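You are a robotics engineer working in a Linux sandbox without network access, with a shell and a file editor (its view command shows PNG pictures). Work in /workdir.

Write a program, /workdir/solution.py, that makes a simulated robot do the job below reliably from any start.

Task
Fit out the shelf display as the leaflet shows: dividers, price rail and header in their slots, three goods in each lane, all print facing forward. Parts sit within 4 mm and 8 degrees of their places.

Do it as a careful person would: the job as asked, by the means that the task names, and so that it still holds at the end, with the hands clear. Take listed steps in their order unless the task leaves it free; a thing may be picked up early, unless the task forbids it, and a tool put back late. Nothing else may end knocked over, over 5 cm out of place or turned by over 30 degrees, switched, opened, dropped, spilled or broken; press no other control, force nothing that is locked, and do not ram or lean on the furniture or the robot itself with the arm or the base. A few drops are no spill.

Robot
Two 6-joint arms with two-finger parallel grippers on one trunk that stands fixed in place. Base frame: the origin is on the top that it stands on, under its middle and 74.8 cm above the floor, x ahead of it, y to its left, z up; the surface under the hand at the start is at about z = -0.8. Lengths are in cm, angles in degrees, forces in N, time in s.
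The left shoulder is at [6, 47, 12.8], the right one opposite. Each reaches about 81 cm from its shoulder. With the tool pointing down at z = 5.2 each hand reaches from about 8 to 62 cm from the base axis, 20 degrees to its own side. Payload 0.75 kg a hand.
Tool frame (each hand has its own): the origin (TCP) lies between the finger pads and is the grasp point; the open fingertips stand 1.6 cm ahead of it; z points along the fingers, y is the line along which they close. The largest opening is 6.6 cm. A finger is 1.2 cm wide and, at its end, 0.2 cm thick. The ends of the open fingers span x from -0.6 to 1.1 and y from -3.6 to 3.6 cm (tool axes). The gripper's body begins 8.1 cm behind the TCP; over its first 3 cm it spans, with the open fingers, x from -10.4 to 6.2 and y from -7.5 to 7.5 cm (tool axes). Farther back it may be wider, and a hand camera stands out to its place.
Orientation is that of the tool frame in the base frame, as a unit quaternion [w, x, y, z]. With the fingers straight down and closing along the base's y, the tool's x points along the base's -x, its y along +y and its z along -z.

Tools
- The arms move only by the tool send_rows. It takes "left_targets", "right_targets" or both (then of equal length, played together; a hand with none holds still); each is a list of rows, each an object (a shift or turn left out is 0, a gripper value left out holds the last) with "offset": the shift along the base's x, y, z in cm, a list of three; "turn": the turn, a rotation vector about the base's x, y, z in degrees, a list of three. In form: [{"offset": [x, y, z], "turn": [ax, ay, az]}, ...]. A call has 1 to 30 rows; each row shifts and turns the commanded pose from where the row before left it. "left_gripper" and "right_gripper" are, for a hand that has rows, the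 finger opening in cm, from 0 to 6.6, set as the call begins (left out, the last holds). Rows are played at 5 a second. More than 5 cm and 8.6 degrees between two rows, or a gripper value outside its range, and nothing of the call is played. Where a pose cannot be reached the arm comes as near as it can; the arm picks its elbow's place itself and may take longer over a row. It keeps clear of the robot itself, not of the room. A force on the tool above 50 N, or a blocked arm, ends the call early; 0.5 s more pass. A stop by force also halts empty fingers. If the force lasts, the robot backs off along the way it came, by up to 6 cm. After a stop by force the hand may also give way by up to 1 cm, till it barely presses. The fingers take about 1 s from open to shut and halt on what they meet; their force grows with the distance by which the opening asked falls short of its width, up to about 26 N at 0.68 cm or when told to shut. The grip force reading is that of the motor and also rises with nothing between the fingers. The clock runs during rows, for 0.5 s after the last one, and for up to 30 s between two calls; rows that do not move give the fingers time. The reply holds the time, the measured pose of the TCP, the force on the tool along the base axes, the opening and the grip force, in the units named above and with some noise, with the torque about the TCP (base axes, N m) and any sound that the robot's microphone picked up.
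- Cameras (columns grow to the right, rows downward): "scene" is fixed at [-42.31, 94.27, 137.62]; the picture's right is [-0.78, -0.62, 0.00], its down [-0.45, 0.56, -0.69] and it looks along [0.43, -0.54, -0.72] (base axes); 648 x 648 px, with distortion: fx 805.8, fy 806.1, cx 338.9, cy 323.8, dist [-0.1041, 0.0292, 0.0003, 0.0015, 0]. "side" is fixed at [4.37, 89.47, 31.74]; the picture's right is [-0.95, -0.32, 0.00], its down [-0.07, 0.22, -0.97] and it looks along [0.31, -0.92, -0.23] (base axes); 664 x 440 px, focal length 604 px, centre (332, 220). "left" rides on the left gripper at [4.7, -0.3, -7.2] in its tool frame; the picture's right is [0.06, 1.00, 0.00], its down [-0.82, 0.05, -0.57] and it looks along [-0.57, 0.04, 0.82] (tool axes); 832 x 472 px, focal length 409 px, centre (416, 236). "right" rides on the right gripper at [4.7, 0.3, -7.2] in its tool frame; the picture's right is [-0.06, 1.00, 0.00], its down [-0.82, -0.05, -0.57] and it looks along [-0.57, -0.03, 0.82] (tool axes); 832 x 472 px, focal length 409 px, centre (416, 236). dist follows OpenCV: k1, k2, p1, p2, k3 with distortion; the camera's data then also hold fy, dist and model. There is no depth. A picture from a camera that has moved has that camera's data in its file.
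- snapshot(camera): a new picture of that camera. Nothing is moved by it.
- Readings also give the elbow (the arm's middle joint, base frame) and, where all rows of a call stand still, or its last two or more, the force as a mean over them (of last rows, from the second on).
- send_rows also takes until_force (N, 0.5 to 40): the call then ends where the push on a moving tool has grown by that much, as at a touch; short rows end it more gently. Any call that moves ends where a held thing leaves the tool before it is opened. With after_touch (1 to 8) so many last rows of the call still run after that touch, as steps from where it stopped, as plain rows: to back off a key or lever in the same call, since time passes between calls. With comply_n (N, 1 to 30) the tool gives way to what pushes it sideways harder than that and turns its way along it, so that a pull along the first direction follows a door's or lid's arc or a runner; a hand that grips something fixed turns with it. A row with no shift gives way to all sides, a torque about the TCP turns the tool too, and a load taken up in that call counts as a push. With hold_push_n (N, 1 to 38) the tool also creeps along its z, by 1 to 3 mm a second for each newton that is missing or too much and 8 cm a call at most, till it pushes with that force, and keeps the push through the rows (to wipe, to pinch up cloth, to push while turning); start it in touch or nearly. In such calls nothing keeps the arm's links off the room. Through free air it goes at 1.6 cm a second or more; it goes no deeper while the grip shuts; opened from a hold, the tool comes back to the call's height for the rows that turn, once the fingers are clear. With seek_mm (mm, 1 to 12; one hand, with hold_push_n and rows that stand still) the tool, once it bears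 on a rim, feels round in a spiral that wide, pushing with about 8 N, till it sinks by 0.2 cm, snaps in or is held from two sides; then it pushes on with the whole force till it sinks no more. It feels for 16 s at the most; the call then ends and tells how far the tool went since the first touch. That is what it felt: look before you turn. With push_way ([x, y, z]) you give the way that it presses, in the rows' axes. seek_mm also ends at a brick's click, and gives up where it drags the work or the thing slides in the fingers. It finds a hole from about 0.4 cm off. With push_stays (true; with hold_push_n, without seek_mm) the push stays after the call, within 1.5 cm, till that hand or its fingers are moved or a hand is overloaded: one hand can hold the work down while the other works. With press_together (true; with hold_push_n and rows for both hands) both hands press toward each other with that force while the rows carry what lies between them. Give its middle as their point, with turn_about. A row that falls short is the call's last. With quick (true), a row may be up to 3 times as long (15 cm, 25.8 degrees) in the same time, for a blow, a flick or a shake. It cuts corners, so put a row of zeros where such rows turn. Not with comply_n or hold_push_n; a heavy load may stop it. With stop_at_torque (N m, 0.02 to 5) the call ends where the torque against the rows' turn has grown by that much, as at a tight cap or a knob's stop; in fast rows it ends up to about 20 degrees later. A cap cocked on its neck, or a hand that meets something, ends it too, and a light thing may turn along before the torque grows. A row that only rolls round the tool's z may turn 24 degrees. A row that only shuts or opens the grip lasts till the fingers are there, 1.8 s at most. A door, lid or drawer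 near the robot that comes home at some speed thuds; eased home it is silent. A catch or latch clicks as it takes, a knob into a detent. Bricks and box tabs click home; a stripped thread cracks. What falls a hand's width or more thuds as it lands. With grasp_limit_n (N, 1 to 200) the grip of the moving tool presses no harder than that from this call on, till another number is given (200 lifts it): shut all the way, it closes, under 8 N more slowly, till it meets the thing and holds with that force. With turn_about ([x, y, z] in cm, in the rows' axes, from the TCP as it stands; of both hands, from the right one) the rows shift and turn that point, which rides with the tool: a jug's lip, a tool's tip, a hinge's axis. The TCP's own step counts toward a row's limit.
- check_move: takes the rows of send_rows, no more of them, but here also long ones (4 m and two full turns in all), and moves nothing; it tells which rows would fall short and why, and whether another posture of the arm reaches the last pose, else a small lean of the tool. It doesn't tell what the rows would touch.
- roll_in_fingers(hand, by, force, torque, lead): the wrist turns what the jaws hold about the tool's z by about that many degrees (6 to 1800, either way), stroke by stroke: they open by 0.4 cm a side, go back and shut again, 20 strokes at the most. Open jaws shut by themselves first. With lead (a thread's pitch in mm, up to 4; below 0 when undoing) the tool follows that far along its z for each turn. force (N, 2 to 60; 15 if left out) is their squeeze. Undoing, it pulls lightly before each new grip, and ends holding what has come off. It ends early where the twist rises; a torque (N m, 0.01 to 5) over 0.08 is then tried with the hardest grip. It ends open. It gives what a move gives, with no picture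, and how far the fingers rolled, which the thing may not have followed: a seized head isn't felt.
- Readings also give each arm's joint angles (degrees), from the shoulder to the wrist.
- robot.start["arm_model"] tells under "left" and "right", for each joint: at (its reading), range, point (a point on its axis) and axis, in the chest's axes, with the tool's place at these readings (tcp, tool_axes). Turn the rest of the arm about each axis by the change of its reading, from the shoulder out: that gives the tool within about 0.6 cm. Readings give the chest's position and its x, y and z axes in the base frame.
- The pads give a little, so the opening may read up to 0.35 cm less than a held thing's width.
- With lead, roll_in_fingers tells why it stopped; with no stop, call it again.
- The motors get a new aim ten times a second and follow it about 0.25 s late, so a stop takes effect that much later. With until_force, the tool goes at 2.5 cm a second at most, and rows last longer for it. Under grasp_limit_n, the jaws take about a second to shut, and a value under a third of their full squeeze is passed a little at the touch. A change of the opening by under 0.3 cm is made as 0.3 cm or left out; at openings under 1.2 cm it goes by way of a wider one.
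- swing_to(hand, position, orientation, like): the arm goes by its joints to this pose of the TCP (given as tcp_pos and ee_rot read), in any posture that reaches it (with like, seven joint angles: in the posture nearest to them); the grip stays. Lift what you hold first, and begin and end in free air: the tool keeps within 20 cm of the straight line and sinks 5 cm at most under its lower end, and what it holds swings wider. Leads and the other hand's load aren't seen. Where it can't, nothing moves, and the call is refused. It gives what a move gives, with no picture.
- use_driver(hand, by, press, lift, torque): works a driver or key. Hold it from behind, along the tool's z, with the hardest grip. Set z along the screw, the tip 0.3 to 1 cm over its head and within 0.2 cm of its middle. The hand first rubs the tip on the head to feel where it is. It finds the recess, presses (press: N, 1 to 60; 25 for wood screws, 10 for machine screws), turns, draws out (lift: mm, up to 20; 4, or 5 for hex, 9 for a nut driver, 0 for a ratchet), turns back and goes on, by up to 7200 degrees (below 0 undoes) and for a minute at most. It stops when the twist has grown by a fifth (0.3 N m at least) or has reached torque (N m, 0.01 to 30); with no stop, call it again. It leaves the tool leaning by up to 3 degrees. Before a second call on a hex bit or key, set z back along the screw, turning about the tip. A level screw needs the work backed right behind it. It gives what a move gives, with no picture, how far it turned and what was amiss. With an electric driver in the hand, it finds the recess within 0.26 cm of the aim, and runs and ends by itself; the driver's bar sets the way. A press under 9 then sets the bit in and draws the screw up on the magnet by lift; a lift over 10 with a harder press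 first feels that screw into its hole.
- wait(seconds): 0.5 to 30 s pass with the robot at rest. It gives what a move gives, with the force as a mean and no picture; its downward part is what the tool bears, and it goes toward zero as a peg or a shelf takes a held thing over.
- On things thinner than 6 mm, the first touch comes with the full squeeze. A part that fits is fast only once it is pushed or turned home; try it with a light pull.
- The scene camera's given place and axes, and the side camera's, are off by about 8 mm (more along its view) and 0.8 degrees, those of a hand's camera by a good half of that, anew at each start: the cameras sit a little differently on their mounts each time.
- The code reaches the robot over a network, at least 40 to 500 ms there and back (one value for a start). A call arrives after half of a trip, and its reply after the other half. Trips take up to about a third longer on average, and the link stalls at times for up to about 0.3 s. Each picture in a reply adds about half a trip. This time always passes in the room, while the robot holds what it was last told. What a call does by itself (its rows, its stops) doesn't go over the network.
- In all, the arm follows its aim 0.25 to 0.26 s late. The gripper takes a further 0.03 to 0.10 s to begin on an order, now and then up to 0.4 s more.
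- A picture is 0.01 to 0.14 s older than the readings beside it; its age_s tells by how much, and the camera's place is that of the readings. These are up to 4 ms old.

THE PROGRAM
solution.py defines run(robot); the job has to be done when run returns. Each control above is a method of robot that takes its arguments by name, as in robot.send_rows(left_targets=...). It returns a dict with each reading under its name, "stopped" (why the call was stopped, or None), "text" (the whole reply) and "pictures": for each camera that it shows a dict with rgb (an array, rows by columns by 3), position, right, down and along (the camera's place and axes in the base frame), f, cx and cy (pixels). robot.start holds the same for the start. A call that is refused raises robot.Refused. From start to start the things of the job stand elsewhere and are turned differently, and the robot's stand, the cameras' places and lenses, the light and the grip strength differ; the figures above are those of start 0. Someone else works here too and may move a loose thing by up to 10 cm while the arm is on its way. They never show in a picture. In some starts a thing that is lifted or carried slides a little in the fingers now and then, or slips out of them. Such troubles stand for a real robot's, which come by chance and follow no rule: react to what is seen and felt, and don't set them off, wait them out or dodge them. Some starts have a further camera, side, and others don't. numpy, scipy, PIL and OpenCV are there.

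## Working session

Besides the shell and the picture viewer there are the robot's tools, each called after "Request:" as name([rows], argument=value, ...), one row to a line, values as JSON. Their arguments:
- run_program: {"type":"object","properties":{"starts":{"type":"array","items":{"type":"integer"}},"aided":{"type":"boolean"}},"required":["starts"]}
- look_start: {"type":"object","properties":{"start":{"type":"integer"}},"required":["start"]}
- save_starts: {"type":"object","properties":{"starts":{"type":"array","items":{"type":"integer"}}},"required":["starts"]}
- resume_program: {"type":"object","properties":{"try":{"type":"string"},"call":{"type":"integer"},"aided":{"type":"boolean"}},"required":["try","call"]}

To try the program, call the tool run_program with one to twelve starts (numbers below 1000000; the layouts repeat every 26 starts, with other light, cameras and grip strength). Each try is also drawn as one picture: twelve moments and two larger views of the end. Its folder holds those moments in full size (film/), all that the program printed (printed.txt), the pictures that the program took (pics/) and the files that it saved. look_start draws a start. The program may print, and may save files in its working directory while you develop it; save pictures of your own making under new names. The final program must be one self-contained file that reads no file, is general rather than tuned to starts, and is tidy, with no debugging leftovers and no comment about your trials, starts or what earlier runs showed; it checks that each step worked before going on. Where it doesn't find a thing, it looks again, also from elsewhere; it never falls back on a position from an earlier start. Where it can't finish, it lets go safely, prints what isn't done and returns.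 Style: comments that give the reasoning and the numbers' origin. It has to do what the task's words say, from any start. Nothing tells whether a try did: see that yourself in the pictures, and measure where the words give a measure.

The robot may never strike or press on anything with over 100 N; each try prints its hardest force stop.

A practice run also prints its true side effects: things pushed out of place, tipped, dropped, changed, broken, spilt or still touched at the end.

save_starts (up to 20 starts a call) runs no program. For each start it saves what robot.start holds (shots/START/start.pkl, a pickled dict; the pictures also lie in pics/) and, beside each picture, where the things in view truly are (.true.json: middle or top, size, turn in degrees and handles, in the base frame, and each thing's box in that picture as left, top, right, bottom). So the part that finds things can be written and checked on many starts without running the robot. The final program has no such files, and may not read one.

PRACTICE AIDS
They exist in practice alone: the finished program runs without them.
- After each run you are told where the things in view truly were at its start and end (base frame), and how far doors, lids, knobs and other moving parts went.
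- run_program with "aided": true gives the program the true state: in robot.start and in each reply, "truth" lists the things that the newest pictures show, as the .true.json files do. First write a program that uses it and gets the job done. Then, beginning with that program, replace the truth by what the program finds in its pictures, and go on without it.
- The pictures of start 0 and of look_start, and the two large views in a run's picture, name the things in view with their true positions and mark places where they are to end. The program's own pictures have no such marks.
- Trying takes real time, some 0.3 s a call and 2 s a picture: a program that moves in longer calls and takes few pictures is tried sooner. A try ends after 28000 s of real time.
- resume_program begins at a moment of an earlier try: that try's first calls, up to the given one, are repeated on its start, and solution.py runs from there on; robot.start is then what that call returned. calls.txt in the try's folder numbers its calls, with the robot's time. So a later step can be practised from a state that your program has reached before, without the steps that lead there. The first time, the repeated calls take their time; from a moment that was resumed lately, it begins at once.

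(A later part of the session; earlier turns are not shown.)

```bash
cd /workdir/dev; cat src/f_things.py src/g_scene.py
```

```text
# ---------------------------------------------------------------------------
# The parts: their shapes, and how their poses are read from pictures. A part's
# frame lies in the middle of its foot, z up, the print facing -x. Sizes are for
# scale 1 and were measured in pictures unrolled onto the parts' faces.
# ---------------------------------------------------------------------------

SAMPLES = 1200


def oval(half_x, half_y, z, label, power=2.0):
    """A level, rounded ring that has corners where a label ends, `label` degrees to either side of the front."""
    angles = np.radians(np.interp(np.arange(36), [0, 24, 36], [label - 180, 180 - label, 180 + label]))
    rays = np.c_[np.cos(angles), np.sin(angles)]
    return np.c_[rays / norm(rays / [half_x, half_y], power, axis=1, keepdims=True), np.full(36, z)]


class Shape:
    """A skin stretched over rings of corners, as samples of its faces and of its edges.

    `cover` tells, for a point of the skin, what share of it around there has the tint.
    """

    def __init__(self, tint, rings, cover):
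        self.tint = tint
        count, corners = len(rings[0]), np.vstack(rings)
        faces = [[k * count + n for k, n in ((low, a), (low, (a + 1) % count), (low + 1, (a + 1) % count), (low + 1, a))]
                 for low in range(len(rings) - 1) for a in range(count)]
        faces += [list(range(count))[::-1], list(range(len(corners) - count, len(corners)))]
        beside = {}
        for face in faces:
            middle = (corners[face].min(0) + corners[face].max(0)) / 2
            normal = unit(np.cross(corners[face], corners[np.roll(face, -1)]).sum(0))
            beside.update({side: (middle, normal) for side in zip(face, np.roll(face, -1))})
        # Each edge is listed once for either face: point, tangent, then normal and cover of its own and the other face.
        rows = []
        for a, b in beside:
            samples = int(norm((corners[b] - corners[a]) * [1, 1, 2]) / 0.45) + 1
            for row in along_edge(corners[b], corners[a], samples, 0.5 / samples):
                rows.append(np.concatenate([row, *([*normal, cover(*(0.98 * row[:3] + 0.02 * middle))]
                                                   for middle, normal in (beside[a, b], beside[b, a]))]))
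        self.edges = np.array(rows)
        self.rim = self.edges[::len(rows) // 30, :3]
        # Of a white part only the lit top stands out.
        triangles = np.array([(middle, corners[a], corners[b]) for (a, b), (middle, normal) in beside.items()
                              if tint != WHITE or normal[Z] > 0.9])
        areas = np.cross(triangles[:, 1] - triangles[:, 0], triangles[:, 2] - triangles[:, 0])
        random, total = np.random.default_rng(0), np.cumsum(norm(areas, axis=1))
        picks = random.permutation(np.searchsorted(total, np.linspace(0, total[-1], SAMPLES // 2)))
        points = np.einsum("nk,nkd->nd", random.dirichlet([1, 1, 1], len(picks)), triangles[picks])
        # Each sample has a twin opposite, so that front and back are told apart by the very same spots.
        self.points, self.normals = (np.hstack([half, half * [-1, -1, 1]]).reshape(-1, 3)
                                     for half in (points, unit(areas[picks])))
        self.cover = np.array([cover(*point) for point in self.points])

    def pierce(self, middles, radius):
        """Add the rims of small dark holes in the top."""
        rims = (shift(*middles.T)[:, None] @ turn(Z, np.arange(0, 360, 45)) @ shift(radius)).reshape(-1, 4, 4)
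        self.edges = np.vstack([self.edges, *([*origin(rim), *rim[:3, Y], 0, 0, 1, 0, 0, 0, -1, 0] for rim in rims)])

    def outline(self, eye):
        """The edges that show from `eye`: points, tangents, and whether their inner side has the tint."""
        points, tangents, own, other = np.split(self.edges, [3, 6, 10], 1)
        sight = unit(eye - points)
        facing, beyond = (own[:, :3] * sight).sum(1), (other[:, :3] * sight).sum(1)
        shows = (facing > 0) & (beyond <= 0)
        # Besides the silhouette there are the rim of the top and the border of a label.
        shows |= (facing > 0.15) & (beyond > 0.15) & (own[:, Z] > 0.9) & (other[:, Z] < 0.1)
        shows |= (facing > 0.25) & (beyond > 0.25) & (own[:, 3] > 0.9) & (other[:, 3] < 0.3)
        return points[shows], tangents[shows], own[shows, 3] > 0.4


CAN_LABEL, BOTTLE_LABEL = 62.7, 55.4


def box_cover(x, y, z):
    if x < -2.299:  # the front: a white wave under large white letters
        return 0.0 if z < 2.75 else 0.15 if 3.9 < z < 7.4 and abs(y) < 1.8 else 0.85
    return 0.0 if x > 2.299 and 0.65 < z < 3.65 and abs(y) < 2.15 else 1.0  # the back has a bar code


def can_cover(x, y, z):
    if 2.1 < z < 10.1 and np.degrees(np.arctan2(abs(y), -x)) < CAN_LABEL:
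        return 0.5 if z < 4.3 else 0.15
    return float(z < 11.7)


def bottle_cover(x, y, z):
    return 0.1 if 3.2 < z < 7.65 and np.degrees(np.arctan2(abs(y), -x)) < BOTTLE_LABEL else float(z < 11.45)


def header_cover(x, y, z):
    return 0.35 if x < -0.149 and 13.7 < z < 16.3 and abs(y) < 8.8 else 1.0  # a line of white letters


def grasps(along, heights, spins, width, cost):
    """Grasps as rows of the pads' y and z, the hand's spin and tilt, the width between the pads and a cost.

    The hand tilts about the line along which the pads close, so they stay flat on the part.
    """
    y, z, spin, tilt = grid(along, heights, spins, np.arange(-90, 91, 10))
    return np.c_[y, z, spin, tilt, np.full(len(y), width), cost + (y / 6)**2]


class Kind:
    """What is the same for all parts of one sort."""

    def __init__(self, name, count, shape, blocks, grasp_rows):
        self.name, self.count, self.shape = name, count, shape
        self.blocks = np.array(blocks, float)  # each: z range, half sizes in x and y, rounding
        self.bottom, self.height = self.blocks[0, 0], self.blocks[-1, 1]
        self.grasps = np.vstack(grasp_rows)


def panel(name, count, tint, length, height, tab_place, tab_length, grasp_rows, cover=lambda x, y, z: 1.0):
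    """A sheet 3 mm thick with two tabs 2 cm wide, `tab_place` to either side of its middle."""
    half = [(tab_place - 1, 0), (tab_place - 1, 0.1 - tab_length), (tab_place + 1, 0.1 - tab_length), (tab_place + 1, 0),
            (length / 2, 0), (length / 2, height)]
    rim = half + [(-y, z) for y, z in half[::-1]]
    shape = Shape(tint, [[(x, y, z) for y, z in rim] for x in (-0.15, 0.15)], cover)
    return Kind(name, count, shape, [(-tab_length, height, 0.15, length / 2, 0)], grasp_rows)


FACES, SIDES, AROUND = (90, -90), (0, 180), np.arange(0, 360, 15)
DIVIDER = panel("divider", 4, WHITE, 15.4, 5.0, 5.0, 1.1, [grasps(np.linspace(-6, 6, 7), [3.4], FACES, 0.3, 0)])
RAIL = panel("price rail", 1, YELLOW, 20.4, 2.8, LANE, 1.1, [grasps(np.linspace(-8.8, 8.8, 9), [1.7], FACES, 0.3, 0)])
HEADER = panel("header", 1, RED, 20.4, 17.0, LANE, 3.0, [grasps(np.linspace(-8, 8, 9), [15.2], FACES, 0.3, 0)], header_cover)
BOX = Kind("box", 3, Shape(BLUE, [[(2.3, -2.6, z), (2.3, 2.6, z), (-2.3, 2.6, z), (-2.3, -2.6, z)] for z in (0, 10)], box_cover), [(0, 10, 2.3, 2.6, 0)],
           [grasps([0], [7.3], SIDES, 5.2, 0), grasps([0], [7.3], FACES, 4.6, 0),
            grasps([0], [5, 8.5], SIDES, 5.2, 0.7), grasps([0], [5, 8.5], FACES, 4.6, 0.7)])
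CAN = Kind("can", 3, Shape(ORANGE, [oval(2.34, 2.34, z, CAN_LABEL) for z in (0.25, 4.3, 10.1)]
                           + [oval(2.4, 2.4, z, CAN_LABEL) for z in (11.7, 11.97)], can_cover),
           [(0, 12, 2.4, 2.4, 2.4)], [grasps([0], [9.7], AROUND, 4.8, 0), grasps([0], [6, 10.6], AROUND, 4.8, 0.7)])
CAN.shape.pierce(origin(turn(Z, np.arange(30, 360, 60)) @ shift(0.9, 0, 11.97)), 0.15)  # they show how it is turned
BOTTLE = Kind("bottle", 3, Shape(GREEN, [oval(2.23, 2.43, z, BOTTLE_LABEL, 3) for z in (0.2, 3.2, 7.65, 8.7)]
                                 + [oval(1.33, 1.33, z, BOTTLE_LABEL) for z in (11.45, 13.35)], bottle_cover),
              [(0, 9.2, 2.25, 2.45, 1.5), (9.2, 10.8, 1.9, 2.0, 1.6), (10.8, 14.2, 1.33, 1.33, 1.33)],
              [grasps([0], [7.4], SIDES, 4.9, 0), grasps([0], [7.4], FACES, 4.5, 0), grasps([0], [12.5], AROUND, 2.65, 3)])
PANELS, GOODS = (DIVIDER, RAIL, HEADER), (BOX, CAN, BOTTLE)

# How far a pose may be from where it is thought to be. Each row is a likely step: a shift, then a turn.
STANDING = np.diag([1.5, 1.5, 0.15, 0.05, 0.05, 15])
SLOTTED = np.diag([1, 1, 0.2, 0.2, 1, 5])
MEASURED = np.diag([0.3, 0.3, 0.05, 0.05, 0.1, 1])


def held(hold):
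    """The same for a part in the fingers, which can slide and swivel between the pads but do little else."""
    pads = inverse(hold) @ shift(*PAD)
    axes = pads[:3, :3].T
    steps = np.block([[axes, 0 * axes], [np.radians(np.cross(origin(pads), axes)), axes]])
    return np.diag([0.6, 0.06, 0.6, 0.4, 6, 0.4]) @ steps


def squared(hold, grasp):
    """The hold, mended so that the part lies flat on the pads and midway between them, as it did in `grasp`."""
    tipped = np.degrees(np.cross(hold[:3, :3] @ grasp[:3, Y], [0, 1, 0]))
    hold = shift(*PAD) @ motion(np.r_[0, 0, 0, tipped]) @ shift(*-PAD) @ hold
    return shift(y=-origin(hold)[Y]) @ hold


class Sighting(namedtuple("Sighting", "edges colour lead")):
    """How well a part's edges and colours fit the pictures, and by how much the colours beat it facing another way."""

    @property
    def found(self):
        # Edges of a part agree by 0.45 and more; edges of other things in its place by 0.3 at most.
        # Glare and shade take much of the colour, so it needs only to make up what the edges lack.
        return self.edges > 0.33 and self.edges + self.colour > 0.46


class Thing:
    def __init__(self, kind, pose, scale):
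        self.kind, self.pose, self.scale = kind, pose, scale
        self.home = pose  # where it goes if it has to be put away
        self.sure = False  # whether it has been seen so well that its front and its ends are certain
        self.suspect = False  # whether it may have moved since it was last measured

    def solids(self, pose=None):
        pose = self.pose if pose is None else pose
        return [Solid.spanning(pose, (-a, a), (-b, b), (low, high), rounding)
                for low, high, a, b, rounding in self.kind.blocks * self.scale]

    def balls(self, pose):
        return np.vstack([solid.balls() for solid in self.solids(pose)])

    def grasps(self):
        """The tool's poses in the thing's frame, the widths between the pads and the costs."""
        y, z, spin, tilt, width, cost = self.kind.grasps.T
        poses = shift(0, y * self.scale, z * self.scale) @ turn(Z, spin) @ turn(Y, 180 - tilt) @ shift(*-PAD)
        return poses, width * self.scale, cost

    def points(self, count=40, pose=None):
        return place(self.pose if pose is None else pose, self.kind.shape.points[:count] * self.scale)

    def outline(self, pose):
        """A few dozen points along the thing's edges."""
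        return place(pose, self.kind.shape.rim * self.scale)

    def matcher(self, views, screens, slack=0.0):
        """A function that tells for poses, from -1 to 1, how well the colours in the views bear them out.

        Without `slack` the poses are to be near the present one. With it they may be anywhere,
        and count as right if they are within about that many cm.
        """
        shape = self.kind.shape
        cover = shape.cover.clip(0.1, 0.9)
        # Log odds against a background that has the tint in one pixel of ten.
        plain, tinted = np.log([(1 - cover) / 0.9, cover / 0.1]) / np.log(9)
        evidence = []
        for view in views:
            # What is hidden is judged once, on a coarse net of rays.
            rows, columns = np.mgrid[6:view.lens.size[1]:12, 6:view.lens.size[0]:12]
            rays = view.lens.rays(np.c_[columns.ravel(), rows.ravel()])
            ends = place(view.pose, rays * (100 if slack else norm(self.points().mean(0) - origin(view.pose))))
            like = cv2.dilate(view.tinted(shape.tint), np.ones([2 * int(slack * view.lens.focal[0] / 70) + 1] * 2))
            clear = cv2.resize(np.float32(view.sees(ends, screens).reshape(rows.shape)), like.shape[::-1])
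            evidence.append((view, like, clear * view.area[::2, ::2]))

        def match(poses, count):
            points, normals = self.points(count, poses), shape.normals[:count] @ np.swapaxes(poses[..., :3, :3], -1, -2)
            total, weight = 0, np.full(points.shape[:-1], 1e-6)
            for view, like, clear in evidence:
                column, row = np.moveaxis(np.clip(view.project(points) + 0.5, 0, view.lens.size - 1).astype(int) // 2, -1, 0)
                # Seen at a glancing angle, a face mirrors the room and loses its colour.
                shown = clear[row, column] * np.maximum((unit(origin(view.pose) - points) * normals).sum(-1) - 0.15, 0)**2
                total, weight = total + shown * like[row, column], weight + shown
            known = np.minimum(8 * weight, 1)
            return (known * (plain[:count] + (tinted - plain)[:count] * total / weight)).sum(-1) / (known.sum(-1) + 0.1 * count)

        return match

    def edge_merits(self, view, spread, screens, reach):
        """How much the view looks like the thing's border at each half pixel across its edges, `reach` cm each way,
        and by how many half pixels each row of `spread` moves the edges."""
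        camera, tint = inverse(self.pose) @ view.pose, self.kind.shape.tint
        points, tangents, tinted = self.kind.shape.outline(origin(camera) / self.scale)
        seen = view.sees(place(self.pose, points * self.scale), screens)
        points, tangents, tinted = points[seen] * self.scale, tangents[seen], tinted[seen, None]
        if len(points) < 8:
            return None
        reach *= view.lens.focal[0] / norm(points - origin(camera), axis=1).mean()
        pitch = max(0.5, reach / 35)
        count = round(reach / pitch) + 6
        profiles, pixels, normals = view.cross_sections(camera, points, tangents, pitch * np.arange(-count, count + 1))
        light = profiles.min(-1) + 1
        like = np.where(tinted & (tint != WHITE), likeness(profiles, tint),
                        likeness(profiles, WHITE) * light / ndimage.maximum_filter1d(light, 41))
        # A border is a change of colour, well above the grain, with the thing's colour on its inner side only.
        merit = norm(slope(profiles), axis=-1) * np.roll(like, 3, 1) * (1 - 0.8 * np.roll(like, -3, 1))
        peaks = merit / (merit + 8) * (merit == ndimage.maximum_filter1d(merit, 3))
        # Each is widened to what the camera's own pose may be off by.
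        merit = np.max([np.roll(peaks, k, 1) * np.exp(-(k / 6)**2) for k in range(-10, 11)], 0)
        merit[:, :6] = merit[:, -6:] = 0
        moved = view.lens.project(motion(-1e-3 * spread) @ camera, points)
        return merit, 1e3 / pitch * ((moved - pixels) * normals).sum(-1)

    def fit(self, views, spread, screens):
        """Move the thing's edges onto those in the views. Gives how well they agree, from 0 to 1."""
        prior, step, agreement = self.pose, np.zeros(6), 0.0
        for reach, width in ((2.2, 1), (1.5, 0.7), (0.4, 0.1)):  # from coarse to fine
            found = [each for view in views if (each := self.edge_merits(view, spread, screens, reach))]

            def merits(steps):
                return [merit[np.arange(len(merit)), np.clip((steps - step) @ slopes + merit.shape[1] / 2, 0, merit.shape[1] - 1).astype(int)]
                        for merit, slopes in found]

            if found:
                # Neighbouring points err alike, so a view counts for little more with many of them than with few.
                best = climb(lambda steps: sum(80 * each.sum(-1) / (each.shape[-1] + 40) for each in merits(steps))
                             - (steps**2).sum(-1) / 2, step, width)
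                agreement, step = np.concatenate(merits(best)).mean(), best
                self.pose = prior @ motion(step @ spread)
        return agreement

    def locate(self, views, spread, screens, starts=shift([0])):
        """Find the pose from a rough one, setting out from each of the `starts`, which are relative to it."""
        views = sorted(views, key=lambda view: -view.sees(self.points(), screens).mean()
                       / apart(view.pose, self.pose))[:6]
        screens = [solid for solid in screens
                   if any(solid.grown(2).hides(origin(view.pose), self.points()).any() for view in views)]
        match = self.matcher(views, screens)
        rough, trials = self.pose, []
        for self.pose in rough @ starts:
            trials.append((self.fit(views, spread, screens), match(self.pose, SAMPLES), self.pose))
        edges, colour, self.pose = max(trials, key=lambda trial: trial[0] + 2 * trial[1] - 0.04 * apart(trial[2], rough))
        return Sighting(edges, colour, colour - match(self.pose @ turn(Z, np.arange(60, 301, 30)), SAMPLES).max())


def climb(score, start, width):
    """The six numbers near `start` that score highest, by differential evolution."""
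    random = np.random.default_rng(0)
    trials = np.vstack([start, start + width * random.normal(size=(300, 6)) * random.uniform(0, 1.3, (300, 1))])
    for _ in range(16):
        best = trials[np.argsort(-score(trials))[:16]]
        first, second, third = random.choice(best, (3, 120))
        leaps = width * random.normal(size=first.shape) * (random.uniform(size=first.shape) < 0.1)
        trials = np.vstack([best, first + 0.5 * (second - third) + leaps])
    return best[0]


# ---------------------------------------------------------------------------
# What is known of the room. The bench's frame is the display's, let down onto the table.
# ---------------------------------------------------------------------------

# Where to search, as x and y ranges on the bench: goods stand to the right and in front, racks to the left.
GOODS_ZONE, RACK_ZONE = ((-37, 34), (-56, 17)), ((-14, 20), (17, 43))
LEAFLET_LEAN = 28.0


class Scene:
    def __init__(self, arms):
        self.arms, self.things = arms, []
        self.display, self.scale = shift(34, -3, 1.2), 1.0  # only where to look first: between the arms
        base = np.eye(4)
        self.robot = [Solid.spanning(base, (-5.5, 5.5), (-5.5, 5.5), (0, 12), 5.0),
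                      Solid.spanning(base, (-30, 3), (-6, 6), (12, 90), 2.0)]
        for arm in arms:
            foot = shift(*arm.shoulder[:2])
            self.robot += [Solid.spanning(foot, (-20, 9.5), (-9.5, 9.5), (0, 10), 9.0),
                           Solid.spanning(foot, (-21, 10.5), (-10.5, 10.5), (-1, 1.2))]
        # Until the display is found, the arms stay above and inside of anything the bench may hold.
        self.bounds = [Solid.spanning(base, (27, 70), (-40, 45), (-5, 21.5)),
                       Solid.spanning(base, (-10, 70), (-38, 38), (-5, 15.5)),
                       Solid.spanning(base, (51, 90), (-45, 30), (-5, 29)),
                       Solid.spanning(base, (62, 90), (-90, 90), (-5, 90)),
                       Solid.spanning(base, (-40, 20), (-70, -52), (31, 90))]
        self.unexplored, self.fittings, self.goods_layer = [], [], []

    @property
    def bench(self):
        return self.display @ shift(z=-BASE_THICKNESS * self.scale)

    def furnish(self):
        """Lay out the room around the display; the base is screwed to the middle of the table."""
        display, bench, scale = self.display, self.bench, self.scale
        deep, wide = np.multiply(BASE_HALF, scale)
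        self.bounds = [Solid.spanning(bench, (-40, 40), (-60, 60), (-5, 0)),       # table
                       Solid.spanning(bench, (36, 60), (-90, 90), (0, 90)),        # back wall
                       Solid.spanning(bench, (-60, 60), (-90, -59), (0, 90)),      # right wall
                       Solid.spanning(bench, (-90, -18), (-70, -53), (31, 90))]    # the sign on it
        self.goods_layer = [Solid.spanning(bench, *GOODS_ZONE, (0, BOTTLE.height * scale))]
        self.unexplored = [*self.goods_layer,
                           Solid.spanning(bench, (-16, 16), (15, 42), (0, 8)),
                           Solid.spanning(bench, (9, 15), (16, 42), (0, 21 * scale)),
                           Solid.spanning(bench @ shift(11.5) @ turn(Y, LEAFLET_LEAN), (0, 12), (-31, 28), (0, 33))]
        # A hair lower than they are, so that they don't hide the foot of what stands on them.
        self.fittings = [Solid.spanning(display, (-deep, deep), (-wide, wide), (-2, -0.1)),
                         Solid.spanning(display, *np.multiply([(7.8, 9.4), (-9, 9), (0, BACK_BAR_HEIGHT - 0.1)], scale))]

    def other(self, arm):
        return self.arms[1 - self.arms.index(arm)]

    def holder(self, thing):
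        return next((arm for arm in self.arms if arm.load is thing), None)

    def parts(self, *left_out):
        return [solid for thing in self.things if thing not in left_out for solid in thing.solids()]

    def screens(self, *left_out):
        """What can be in the way of a look, the arms apart."""
        return self.robot + self.fittings + self.parts(*left_out)

    def obstacles(self, *left_out):
        return self.bounds + self.unexplored + self.screens(*left_out)

    def around(self, arm):
        """All that the arm has to keep clear of."""
        return self.obstacles(arm.load) + self.other(arm).solids()
```

```bash
cd /workdir/dev; cat src/h_move.py src/i_find.py
```

```text
# ---------------------------------------------------------------------------
# Getting about: routes that keep clear of everything, and places to look from.
# ---------------------------------------------------------------------------

MARGIN = 1.6  # a moving arm strays about a centimetre from its path
SWAY = np.array([0.8, 0.8, 0.6, 0.5, 0.5, 0.45])  # about how many cm the hand moves for a degree of each joint
PARKED = {"left": np.array([-10, 5, 65, 0, 100, 0.0]), "right": np.array([15, 7, 65, 0, 100, 0.0])}  # high, to the side


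def travel(first, second):
    return norm((second - first) * SWAY, axis=-1)


class Mover:
    def __init__(self, scene):
        self.scene, self.random = scene, np.random.default_rng(0)

    def waypoints(self, arm, ends, count):
        """Postures between and above the two ends."""
        tools = arm.tool_at(ends)
        share = self.random.uniform(-0.1, 1.1, (count, 1)).clip(0, 1)
        stray = self.random.normal(size=(count, 6)) * self.random.uniform(0, 1, (count, 1))
        rise = self.random.uniform(0, 24, count)
        poses = turn(Z, 70 * stray[:, 3]) @ tools[(share[:, 0] > self.random.uniform(size=count)).astype(int)]
        poses[:, :3, 3] = origin(tools[0]) + share * (origin(tools[1]) - origin(tools[0])) + stray[:, :3] * [10, 10, 0]
        raised = shift(z=np.array([3, 6, 10, 14, 18]))[:, None] @ tools
        backed = tools @ shift(z=-np.array([4, 8, 13]))[:, None]
        nearby = shift(*self.random.normal(0, 6, (3, count // 3, 2))) @ tools
        poses = np.concatenate([*raised, *backed, *nearby, shift(z=rise) @ poses])
        mixed = ends[0] + share * (ends[1] - ends[0]) + 20 * stray - np.outer(rise, [0, 1, 0, 0, 0, 0])
        return np.vstack([arm.joints_for(poses), mixed[::2]])

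    def route(self, arm, goal, solids):
        """Postures that lead to `goal`, or None: A* over random waypoints, each leg checked when it comes up."""
        ends = np.array([arm.joints, goal])
        load = arm.load_balls
        tight = arm.rooms(ends, solids, arm.gap, load)
        upward = arm.tool_at(ends)[:, 2, :3]

        def allowed(joints, tipping):
            # Near an end that is itself in a tight spot, less than the margin has to do.
            gone = np.sqrt(np.cumsum(((joints[:, None] - ends) * SWAY)**2, -1))[..., [1, 2, 5, 5]]
            needed = np.minimum(MARGIN, (tight - 0.2 + gone * [0.02, 0.04, 0.07, 0.07]).min(1))
            fine = (arm.rooms(joints, solids, arm.gap, load) > needed).all(-1)
            if load is not None:  # tipping a load more than need be would twist it in the fingers
                tipped = norm(arm.tool_at(joints)[:, None, 2, :3] - upward, axis=-1).sum(1)
                fine &= tipped < norm(upward[0] - upward[1]) + tipping
            return fine

        for count, tipping in ((0, 0.5), (80, 0.5), (80, 1.5), (300, 4)):
            nodes = self.waypoints(arm, ends, count)
            nodes = nodes[joint_room(nodes) > 2]
            nodes = np.vstack([ends, nodes[allowed(nodes, tipping)]]) if len(nodes) else ends
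            lengths = travel(nodes[:, None], nodes)
            queue, reached = [(0.0, 0.0, 0, 0)], {}
            for _ in range(60 + 5 * count):
                while queue and queue[0][2] in reached:
                    heapq.heappop(queue)
                if not queue:
                    break
                _, cost, node, before = heapq.heappop(queue)
                if not allowed(np.linspace(nodes[before], nodes[node], int(lengths[before, node] / 1.5) + 2), tipping).all():
                    continue
                reached[node] = [*reached.get(before, []), nodes[node]]
                if node == 1:
                    return reached[node][1:]
                for other in set(range(len(nodes))) - set(reached):
                    further = cost + lengths[node, other] + 4
                    heapq.heappush(queue, (further + 1.3 * lengths[other, 1] + 4 * (other != 1), further, other, node))
        return None

    def go(self, arm, goal):
        """Take the arm to a posture, over the goods if it can: one of them may have been moved unseen."""
        scene, other = self.scene, self.scene.other(arm)

        def hindrances():
            # The robot stops an arm short of itself by its own reckoning; after a stop, give it a wider berth.
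            berth = 0 if arm.aim_known else self.random.uniform(0, 3)
            return scene.around(arm) + [solid.grown(berth) for solid in scene.robot + other.solids() if berth]

        above = arm.room(np.array([arm.joints, goal]), scene.goods_layer, arm.gap, arm.load_balls).min() > 0.8
        route = self.route(arm, goal, hindrances() + scene.goods_layer * int(above))
        if route is None and other.load is None and travel(goal, PARKED[arm.side]) > 0:
            self.park(other)
        route = route or self.route(arm, goal, scene.around(arm))
        if route is None:
            raise Setback(f"the {arm.side} arm finds no free way")
        for joints in route:
            arm.sweep(joints, 3.0 if arm.load is None else 2.2)

    def park(self, arm):
        if travel(arm.joints, PARKED[arm.side]) > 3:
            self.go(arm, PARKED[arm.side])

    def make_room(self, arm, tools):
        """Send the other arm away if it is near where this one is going to work."""
        other = self.scene.other(arm)
        if other.load is None and arm.room(arm.joints_for(tools), other.solids(), WIDEST, arm.load_balls).min() < FAR:
            self.park(other)

    def viewpoint(self, arm, points, distance, elevation=(35, 85), azimuth=(0, 360), earlier=(), subject=None,
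                  keep_off=(), haste=1.0):
        """The posture from which the camera best sees `points`, or None.

        The ranges say from where to look; directions other than those of the `earlier`
        views are preferred, and so is a short way there, the more the greater the `haste`.
        """
        count, centre = 4000, points.mean(0)
        spread = [self.random.uniform(*limits, count)
                  for limits in (azimuth, elevation, distance, (0, 360), (-20, 0), (-12, 12))]
        cameras = (shift(*centre) @ turn(Z, spread[0]) @ turn(Y, -90 - spread[1]) @ shift(z=-spread[2])
                   @ turn(Z, spread[3]) @ turn(X, spread[4]) @ turn(Y, spread[5]))
        joints = arm.joints_for(cameras @ inverse(arm.mount), passes=0)
        usable = np.flatnonzero(joint_room(joints) > 3)[:600]
        cameras, joints = cameras[usable], joints[usable]
        area = cv2.erode(arm.lens.free_area(arm.mount, arm.gap).astype(np.uint8), np.ones((31, 31))) > 0
        seen = arm.lens.within(area, arm.lens.project(cameras, points))
        seen &= in_sight([*self.scene.screens(subject), *self.scene.other(arm).solids(), *keep_off],
                         origin(cameras)[:, None], points)
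        fresh = np.full(len(joints), 0.9)
        for view in earlier:
            fresh = np.minimum(fresh, norm(unit(origin(cameras) - centre) - unit(origin(view.pose) - centre), axis=-1))
        score = 2 * seen.mean(1) + fresh - haste * travel(arm.joints, joints) / 250
        if subject is not None and subject.kind in PANELS:  # edge-on, a sheet shows neither its ends nor its tabs
            score += 1.5 * np.minimum(np.abs(unit(origin(cameras) - centre) @ subject.pose[:3, X]), 0.45)
        order = [k for k in np.argsort(-score) if seen[k].mean() > 0.25]
        solids = [*self.scene.around(arm), *self.scene.goods_layer, *keep_off]
        for first in range(0, len(order), 40):
            some = joints[order[first:first + 40]]
            free = arm.room(some, solids, arm.gap) > MARGIN + 0.6
            if free.any():
                return some[free.argmax()]
        return None

    def snap(self, arm):
        picture = arm.link.robot.snapshot(camera=arm.side)["pictures"][arm.side]
        return View(arm, picture, arm.gap, self.scene.other(arm).solids())

    def look(self, arm, points, distance, **wishes):
        """Go where the points can be seen and take a picture; a list of that one view, or of none."""
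        if arm.gap < WIDEST - 0.4:
            arm.grip(WIDEST)
        for _ in range(2):
            joints = self.viewpoint(arm, points, distance, **wishes)
            if joints is not None:
                with suppress(Setback):
                    self.go(arm, joints)
                    return [self.snap(arm)]
        return []


# ---------------------------------------------------------------------------
# Finding the display, the leaflet and the parts.
# ---------------------------------------------------------------------------

CLEAR_LEAD = 0.04  # about half of what print in plain view adds to the colours' fit
# A good may face any way. A panel's long edges fit anywhere along it, and print can pass for its ends.
SPINS, SLIDES = turn(Z, np.arange(0, 360, 30)), shift(y=np.linspace(-3, 3, 7))


def warmth_step(views, screens, points, inward):
    """How much warmer in hue the pictures are just inside rows of points than just outside."""
    total, count = 0, 3
    for view in views:
        inner, outer = (view.colours(view.project(points + side * inward)) + 1 for side in (1, -1))
        step = inner @ [1, 0, -1] / inner.sum(-1) - outer @ [1, 0, -1] / outer.sum(-1)
        seen = view.sees(points, screens)
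        total, count = total + (seen * np.clip(step, -0.04, 0.04)).sum(-1), count + seen.sum(-1)
    return total / count


def sight_leaflet(views, bench, screens):
    """The leaflet as a block, or None. It is a leaning card of cream paper on a bluish table."""
    x, spin = grid(np.arange(10, 22, 0.25), np.arange(-8, 8.1))
    feet = bench @ shift(x) @ turn(Z, spin) @ turn(Y, LEAFLET_LEAN)
    steps = warmth_step(views, screens, place(feet, np.outer(np.arange(-12, 13), [0, 1, 0])), 0.3 * bench[:3, X])
    foot, clearest, ends = feet[steps.argmax()], [steps.max()], []
    for side in (-1, 1):
        y = side * np.arange(11, 34, 0.2)
        steps = warmth_step(views, screens, place(foot @ shift(y=y), np.outer(np.arange(1, 20), [0, 0, 1])),
                            -0.3 * side * foot[:3, Y])
        clearest.append(steps.max())
        ends.append(y[steps.argmax()])
    # The sheet has the proportions of A4. Its left end, away from all work, needn't be clear.
    width = np.clip(ends[1] - ends[0], 38, 46) if clearest[2] > 0.015 else 46
    return Solid.spanning(foot, (-0.2, 16), (ends[0] - 0.2, ends[0] + width), (0, 0.72 * width)) if min(clearest[:2]) > 0.015 else None


class Finder:
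    def __init__(self, scene, mover):
        self.scene, self.mover, self.lost = scene, mover, []

    def calibrate(self):
        """Look at the base from six sides with each hand. Gives the views."""
        scene, calibration = self.scene, Calibration(self.scene.arms)
        for wanted, arm in itertools.product((2, 6), scene.arms):
            for _ in range(10):
                if len(calibration.slots[arm]) < wanted:
                    slots = place(scene.display, SLOTS[:, :3] * scene.scale)
                    for view in self.mover.look(arm, slots, (24, 45), elevation=(48, 88),
                                                earlier=calibration.views[arm], haste=wanted < 3):
                        calibration.add(view)
            if len(calibration.slots[arm]) < wanted - 1:
                raise Setback(f"the {arm.side} camera does not find the display's base")
            self.mover.park(arm)
            scene.display, scene.scale = calibration.solve()
            if all(calibration.slots.values()):  # one arm alone leaves the display some centimetres off
                scene.furnish()
        return list(itertools.chain(*calibration.views.values()))

    def survey(self):
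        scene, (left, right) = self.scene, self.scene.arms
        scene.things.clear()
        views = self.calibrate()
        views = self.search((HEADER, RAIL, DIVIDER), RACK_ZONE, views, 3)
        for thing in scene.things:
            length = thing.kind.blocks[0, 3] * thing.scale - 0.6
            scene.fittings.append(Solid.spanning(thing.pose, (-2.2, 2.2), (-length, length), (-4, -0.15)))  # its rack
        views = self.search((BOX, BOTTLE, CAN), GOODS_ZONE, views, 2)
        corner = place(scene.bench, np.stack(grid([14, 20], [-30, -22, -14, 0], [0, 10]), -1))
        for arm in (right, right, left, right, left):
            views += self.mover.look(arm, corner, (28, 45), azimuth=(120, 260), earlier=views[-3:])
            if leaflet := sight_leaflet(views, scene.bench, scene.screens()):
                scene.fittings.append(leaflet)
                scene.unexplored = []
                return
        raise Setback("the leaflet is not found")

    def missing(self, kind):
        return kind.count - sum(thing.kind is kind for thing in self.scene.things)

    def idle_arms(self, point):
        """The arms that hold nothing, the nearer one to the point first."""
        return sorted((arm for arm in self.scene.arms if arm.load is None), key=lambda arm: norm(arm.shoulder - point))

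    def look(self, points, distance, **wishes):
        for arm in self.idle_arms(points.mean(0)):
            if views := self.mover.look(arm, points, distance, **wishes):
                return views
        return []

    def search(self, kinds, zone, views, times):
        """Look over the zone, each spot so many times and then more often, till no part of these kinds is missing."""
        scene, views = self.scene, list(views)
        spots = place(scene.bench, np.stack(grid(*(np.arange(low + 2, high, 4) for low, high in zone), [5]), -1))
        spots = spots[room_among(scene.screens() + scene.unexplored[-1:], spots[:, None], 0) > 0]
        near = norm(spots[:, None] - spots, axis=-1) < 14
        tried = np.zeros(len(spots))
        for wanted in range(times, times + 4):
            for _ in range(10):
                need = np.maximum(wanted - tried - sum(view.sees(spots, scene.screens()) * 1 for view in views), 0)
                if (near @ need).max() < 6:
                    break
                patch = near[(near @ need).argmax()]
                tried += 0.3 * patch  # so that spots which nothing can see are given up
                views += self.look(spots[patch & (need > 0)], (26, 42), elevation=(45, 75), earlier=views[-3:])
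            for kind in kinds:
                self.discover(kind, zone, views)
            if not any(map(self.missing, kinds)):
                return views
        raise Setback("not found: " + ", ".join(f"{self.missing(kind)} x {kind.name}" for kind in kinds if self.missing(kind)))

    def discover(self, kind, zone, views):
        """Add to the scene the missing parts of this kind that the views show in the zone."""
        scene = self.scene
        if not self.missing(kind):
            return
        if kind in GOODS:
            poses = scene.bench @ shift(*grid(*(np.arange(*span, 1.5) for span in zone)))
        else:  # the racks hold the panels as high, and about the same way round, as the display does
            steps = (1.5, 0.4) if kind is DIVIDER else (0.4, 1.5)
            x, y, spin = grid(*(np.arange(*span, step) for span, step in zip(zone, steps)), np.arange(-6, 7, 3))
            poses = (scene.display @ shift(x, y, BACK_BAR_HEIGHT * scene.scale * (kind is HEADER))
                     @ turn(Z, spin + 90 * (kind is DIVIDER)))
        views = [view for view in views if view.sees(origin(poses[::7])).any()]
        scores = Thing(kind, poses[0], scene.scale).matcher(views, scene.screens(), 0.4)(poses, 40)
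        for _ in range(self.missing(kind) + 3):
            taken = scene.parts()
            scores[room_among(taken, origin(poses)[:, None], 0) < 2] = 0
            if not self.missing(kind) or scores.max() < 0.2:
                break
            thing = Thing(kind, poses[scores.argmax()], scene.scale)
            scores[room_among(thing.solids(), origin(poses)[:, None], 0) < 1] = 0
            if self.locate(thing, views).found and room_among(taken, thing.points(), 0) > 0.1:
                scene.things.append(thing)

    def locate(self, thing, views):
        spread, starts = (STANDING, SPINS) if thing.kind in GOODS else (SLOTTED, SLIDES)
        return thing.locate(views, spread, self.scene.screens(thing), shift([0]) if thing.sure else starts)

    def inspect(self, thing):
        """Measure a standing part afresh, from two sides or more until its front is certain."""
        views, known, sighting = [], thing.pose, None
        for attempt in range(5):
            front = heading(thing.pose) + 180
            azimuth = (front - 60, front + 60) if thing.kind in GOODS and attempt % 2 == 0 else (0, 360)
            fresh = self.look(np.vstack([thing.points(20), thing.outline(thing.pose)]), (18, 34), elevation=(35, 65),
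                              azimuth=azimuth, earlier=views, subject=thing)
            views += fresh
            if not fresh or len(views) < 2:
                continue
            thing.pose = known
            sighting = self.locate(thing, views)
            if thing.sure and (not sighting.found or sighting.lead < -CLEAR_LEAD / 2 or apart(thing.pose, known) > 0.8):
                thing.pose, thing.sure = known, False
                sighting = self.locate(thing, views)
            thing.sure |= sighting.found and (thing.kind in PANELS or sighting.lead > CLEAR_LEAD)
            if thing.sure or sighting.colour < -0.1:
                break
        if sighting is None:
            raise Setback(f"no camera gets a view of a {thing.kind.name}")
        if not sighting.found:
            thing.pose = known
            self.scene.things.remove(thing)
            self.lost.append(thing)
            raise Setback(f"a {thing.kind.name} is not where it was")
        thing.suspect = False
        self.glance_around(thing, views)

    def glance_around(self, subject, views):
        """Note which other goods in these views are no longer as they were measured."""
        scene = self.scene
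        for thing in scene.things:
            screens = scene.screens(thing)
            if (thing.kind in GOODS and thing is not subject and not scene.holder(thing)
                    and sum(view.sees(thing.points(), screens).mean() > 0.4 for view in views) > 1):
                again = copy.copy(thing)
                thing.suspect |= not again.locate(views, MEASURED, screens).found or apart(again.pose, thing.pose) > 0.6

    def catch_up(self):
        """Search for the parts that are lost, first near where they were, and measure those that may have moved."""
        while self.lost:
            kind, (x, y, _) = self.lost[0].kind, origin(inverse(self.scene.bench) @ self.lost[0].pose)
            with suppress(Setback):
                self.search([kind], ((x - 13, x + 13), (y - 13, y + 13)), [], 2)
            if self.missing(kind):
                self.search([kind], GOODS_ZONE if kind in GOODS else RACK_ZONE, [], 2)
            self.lost = [thing for thing in self.lost if thing.kind is not kind]
        for thing in [thing for thing in self.scene.things if thing.suspect and not self.scene.holder(thing)]:
            self.inspect(thing)
```

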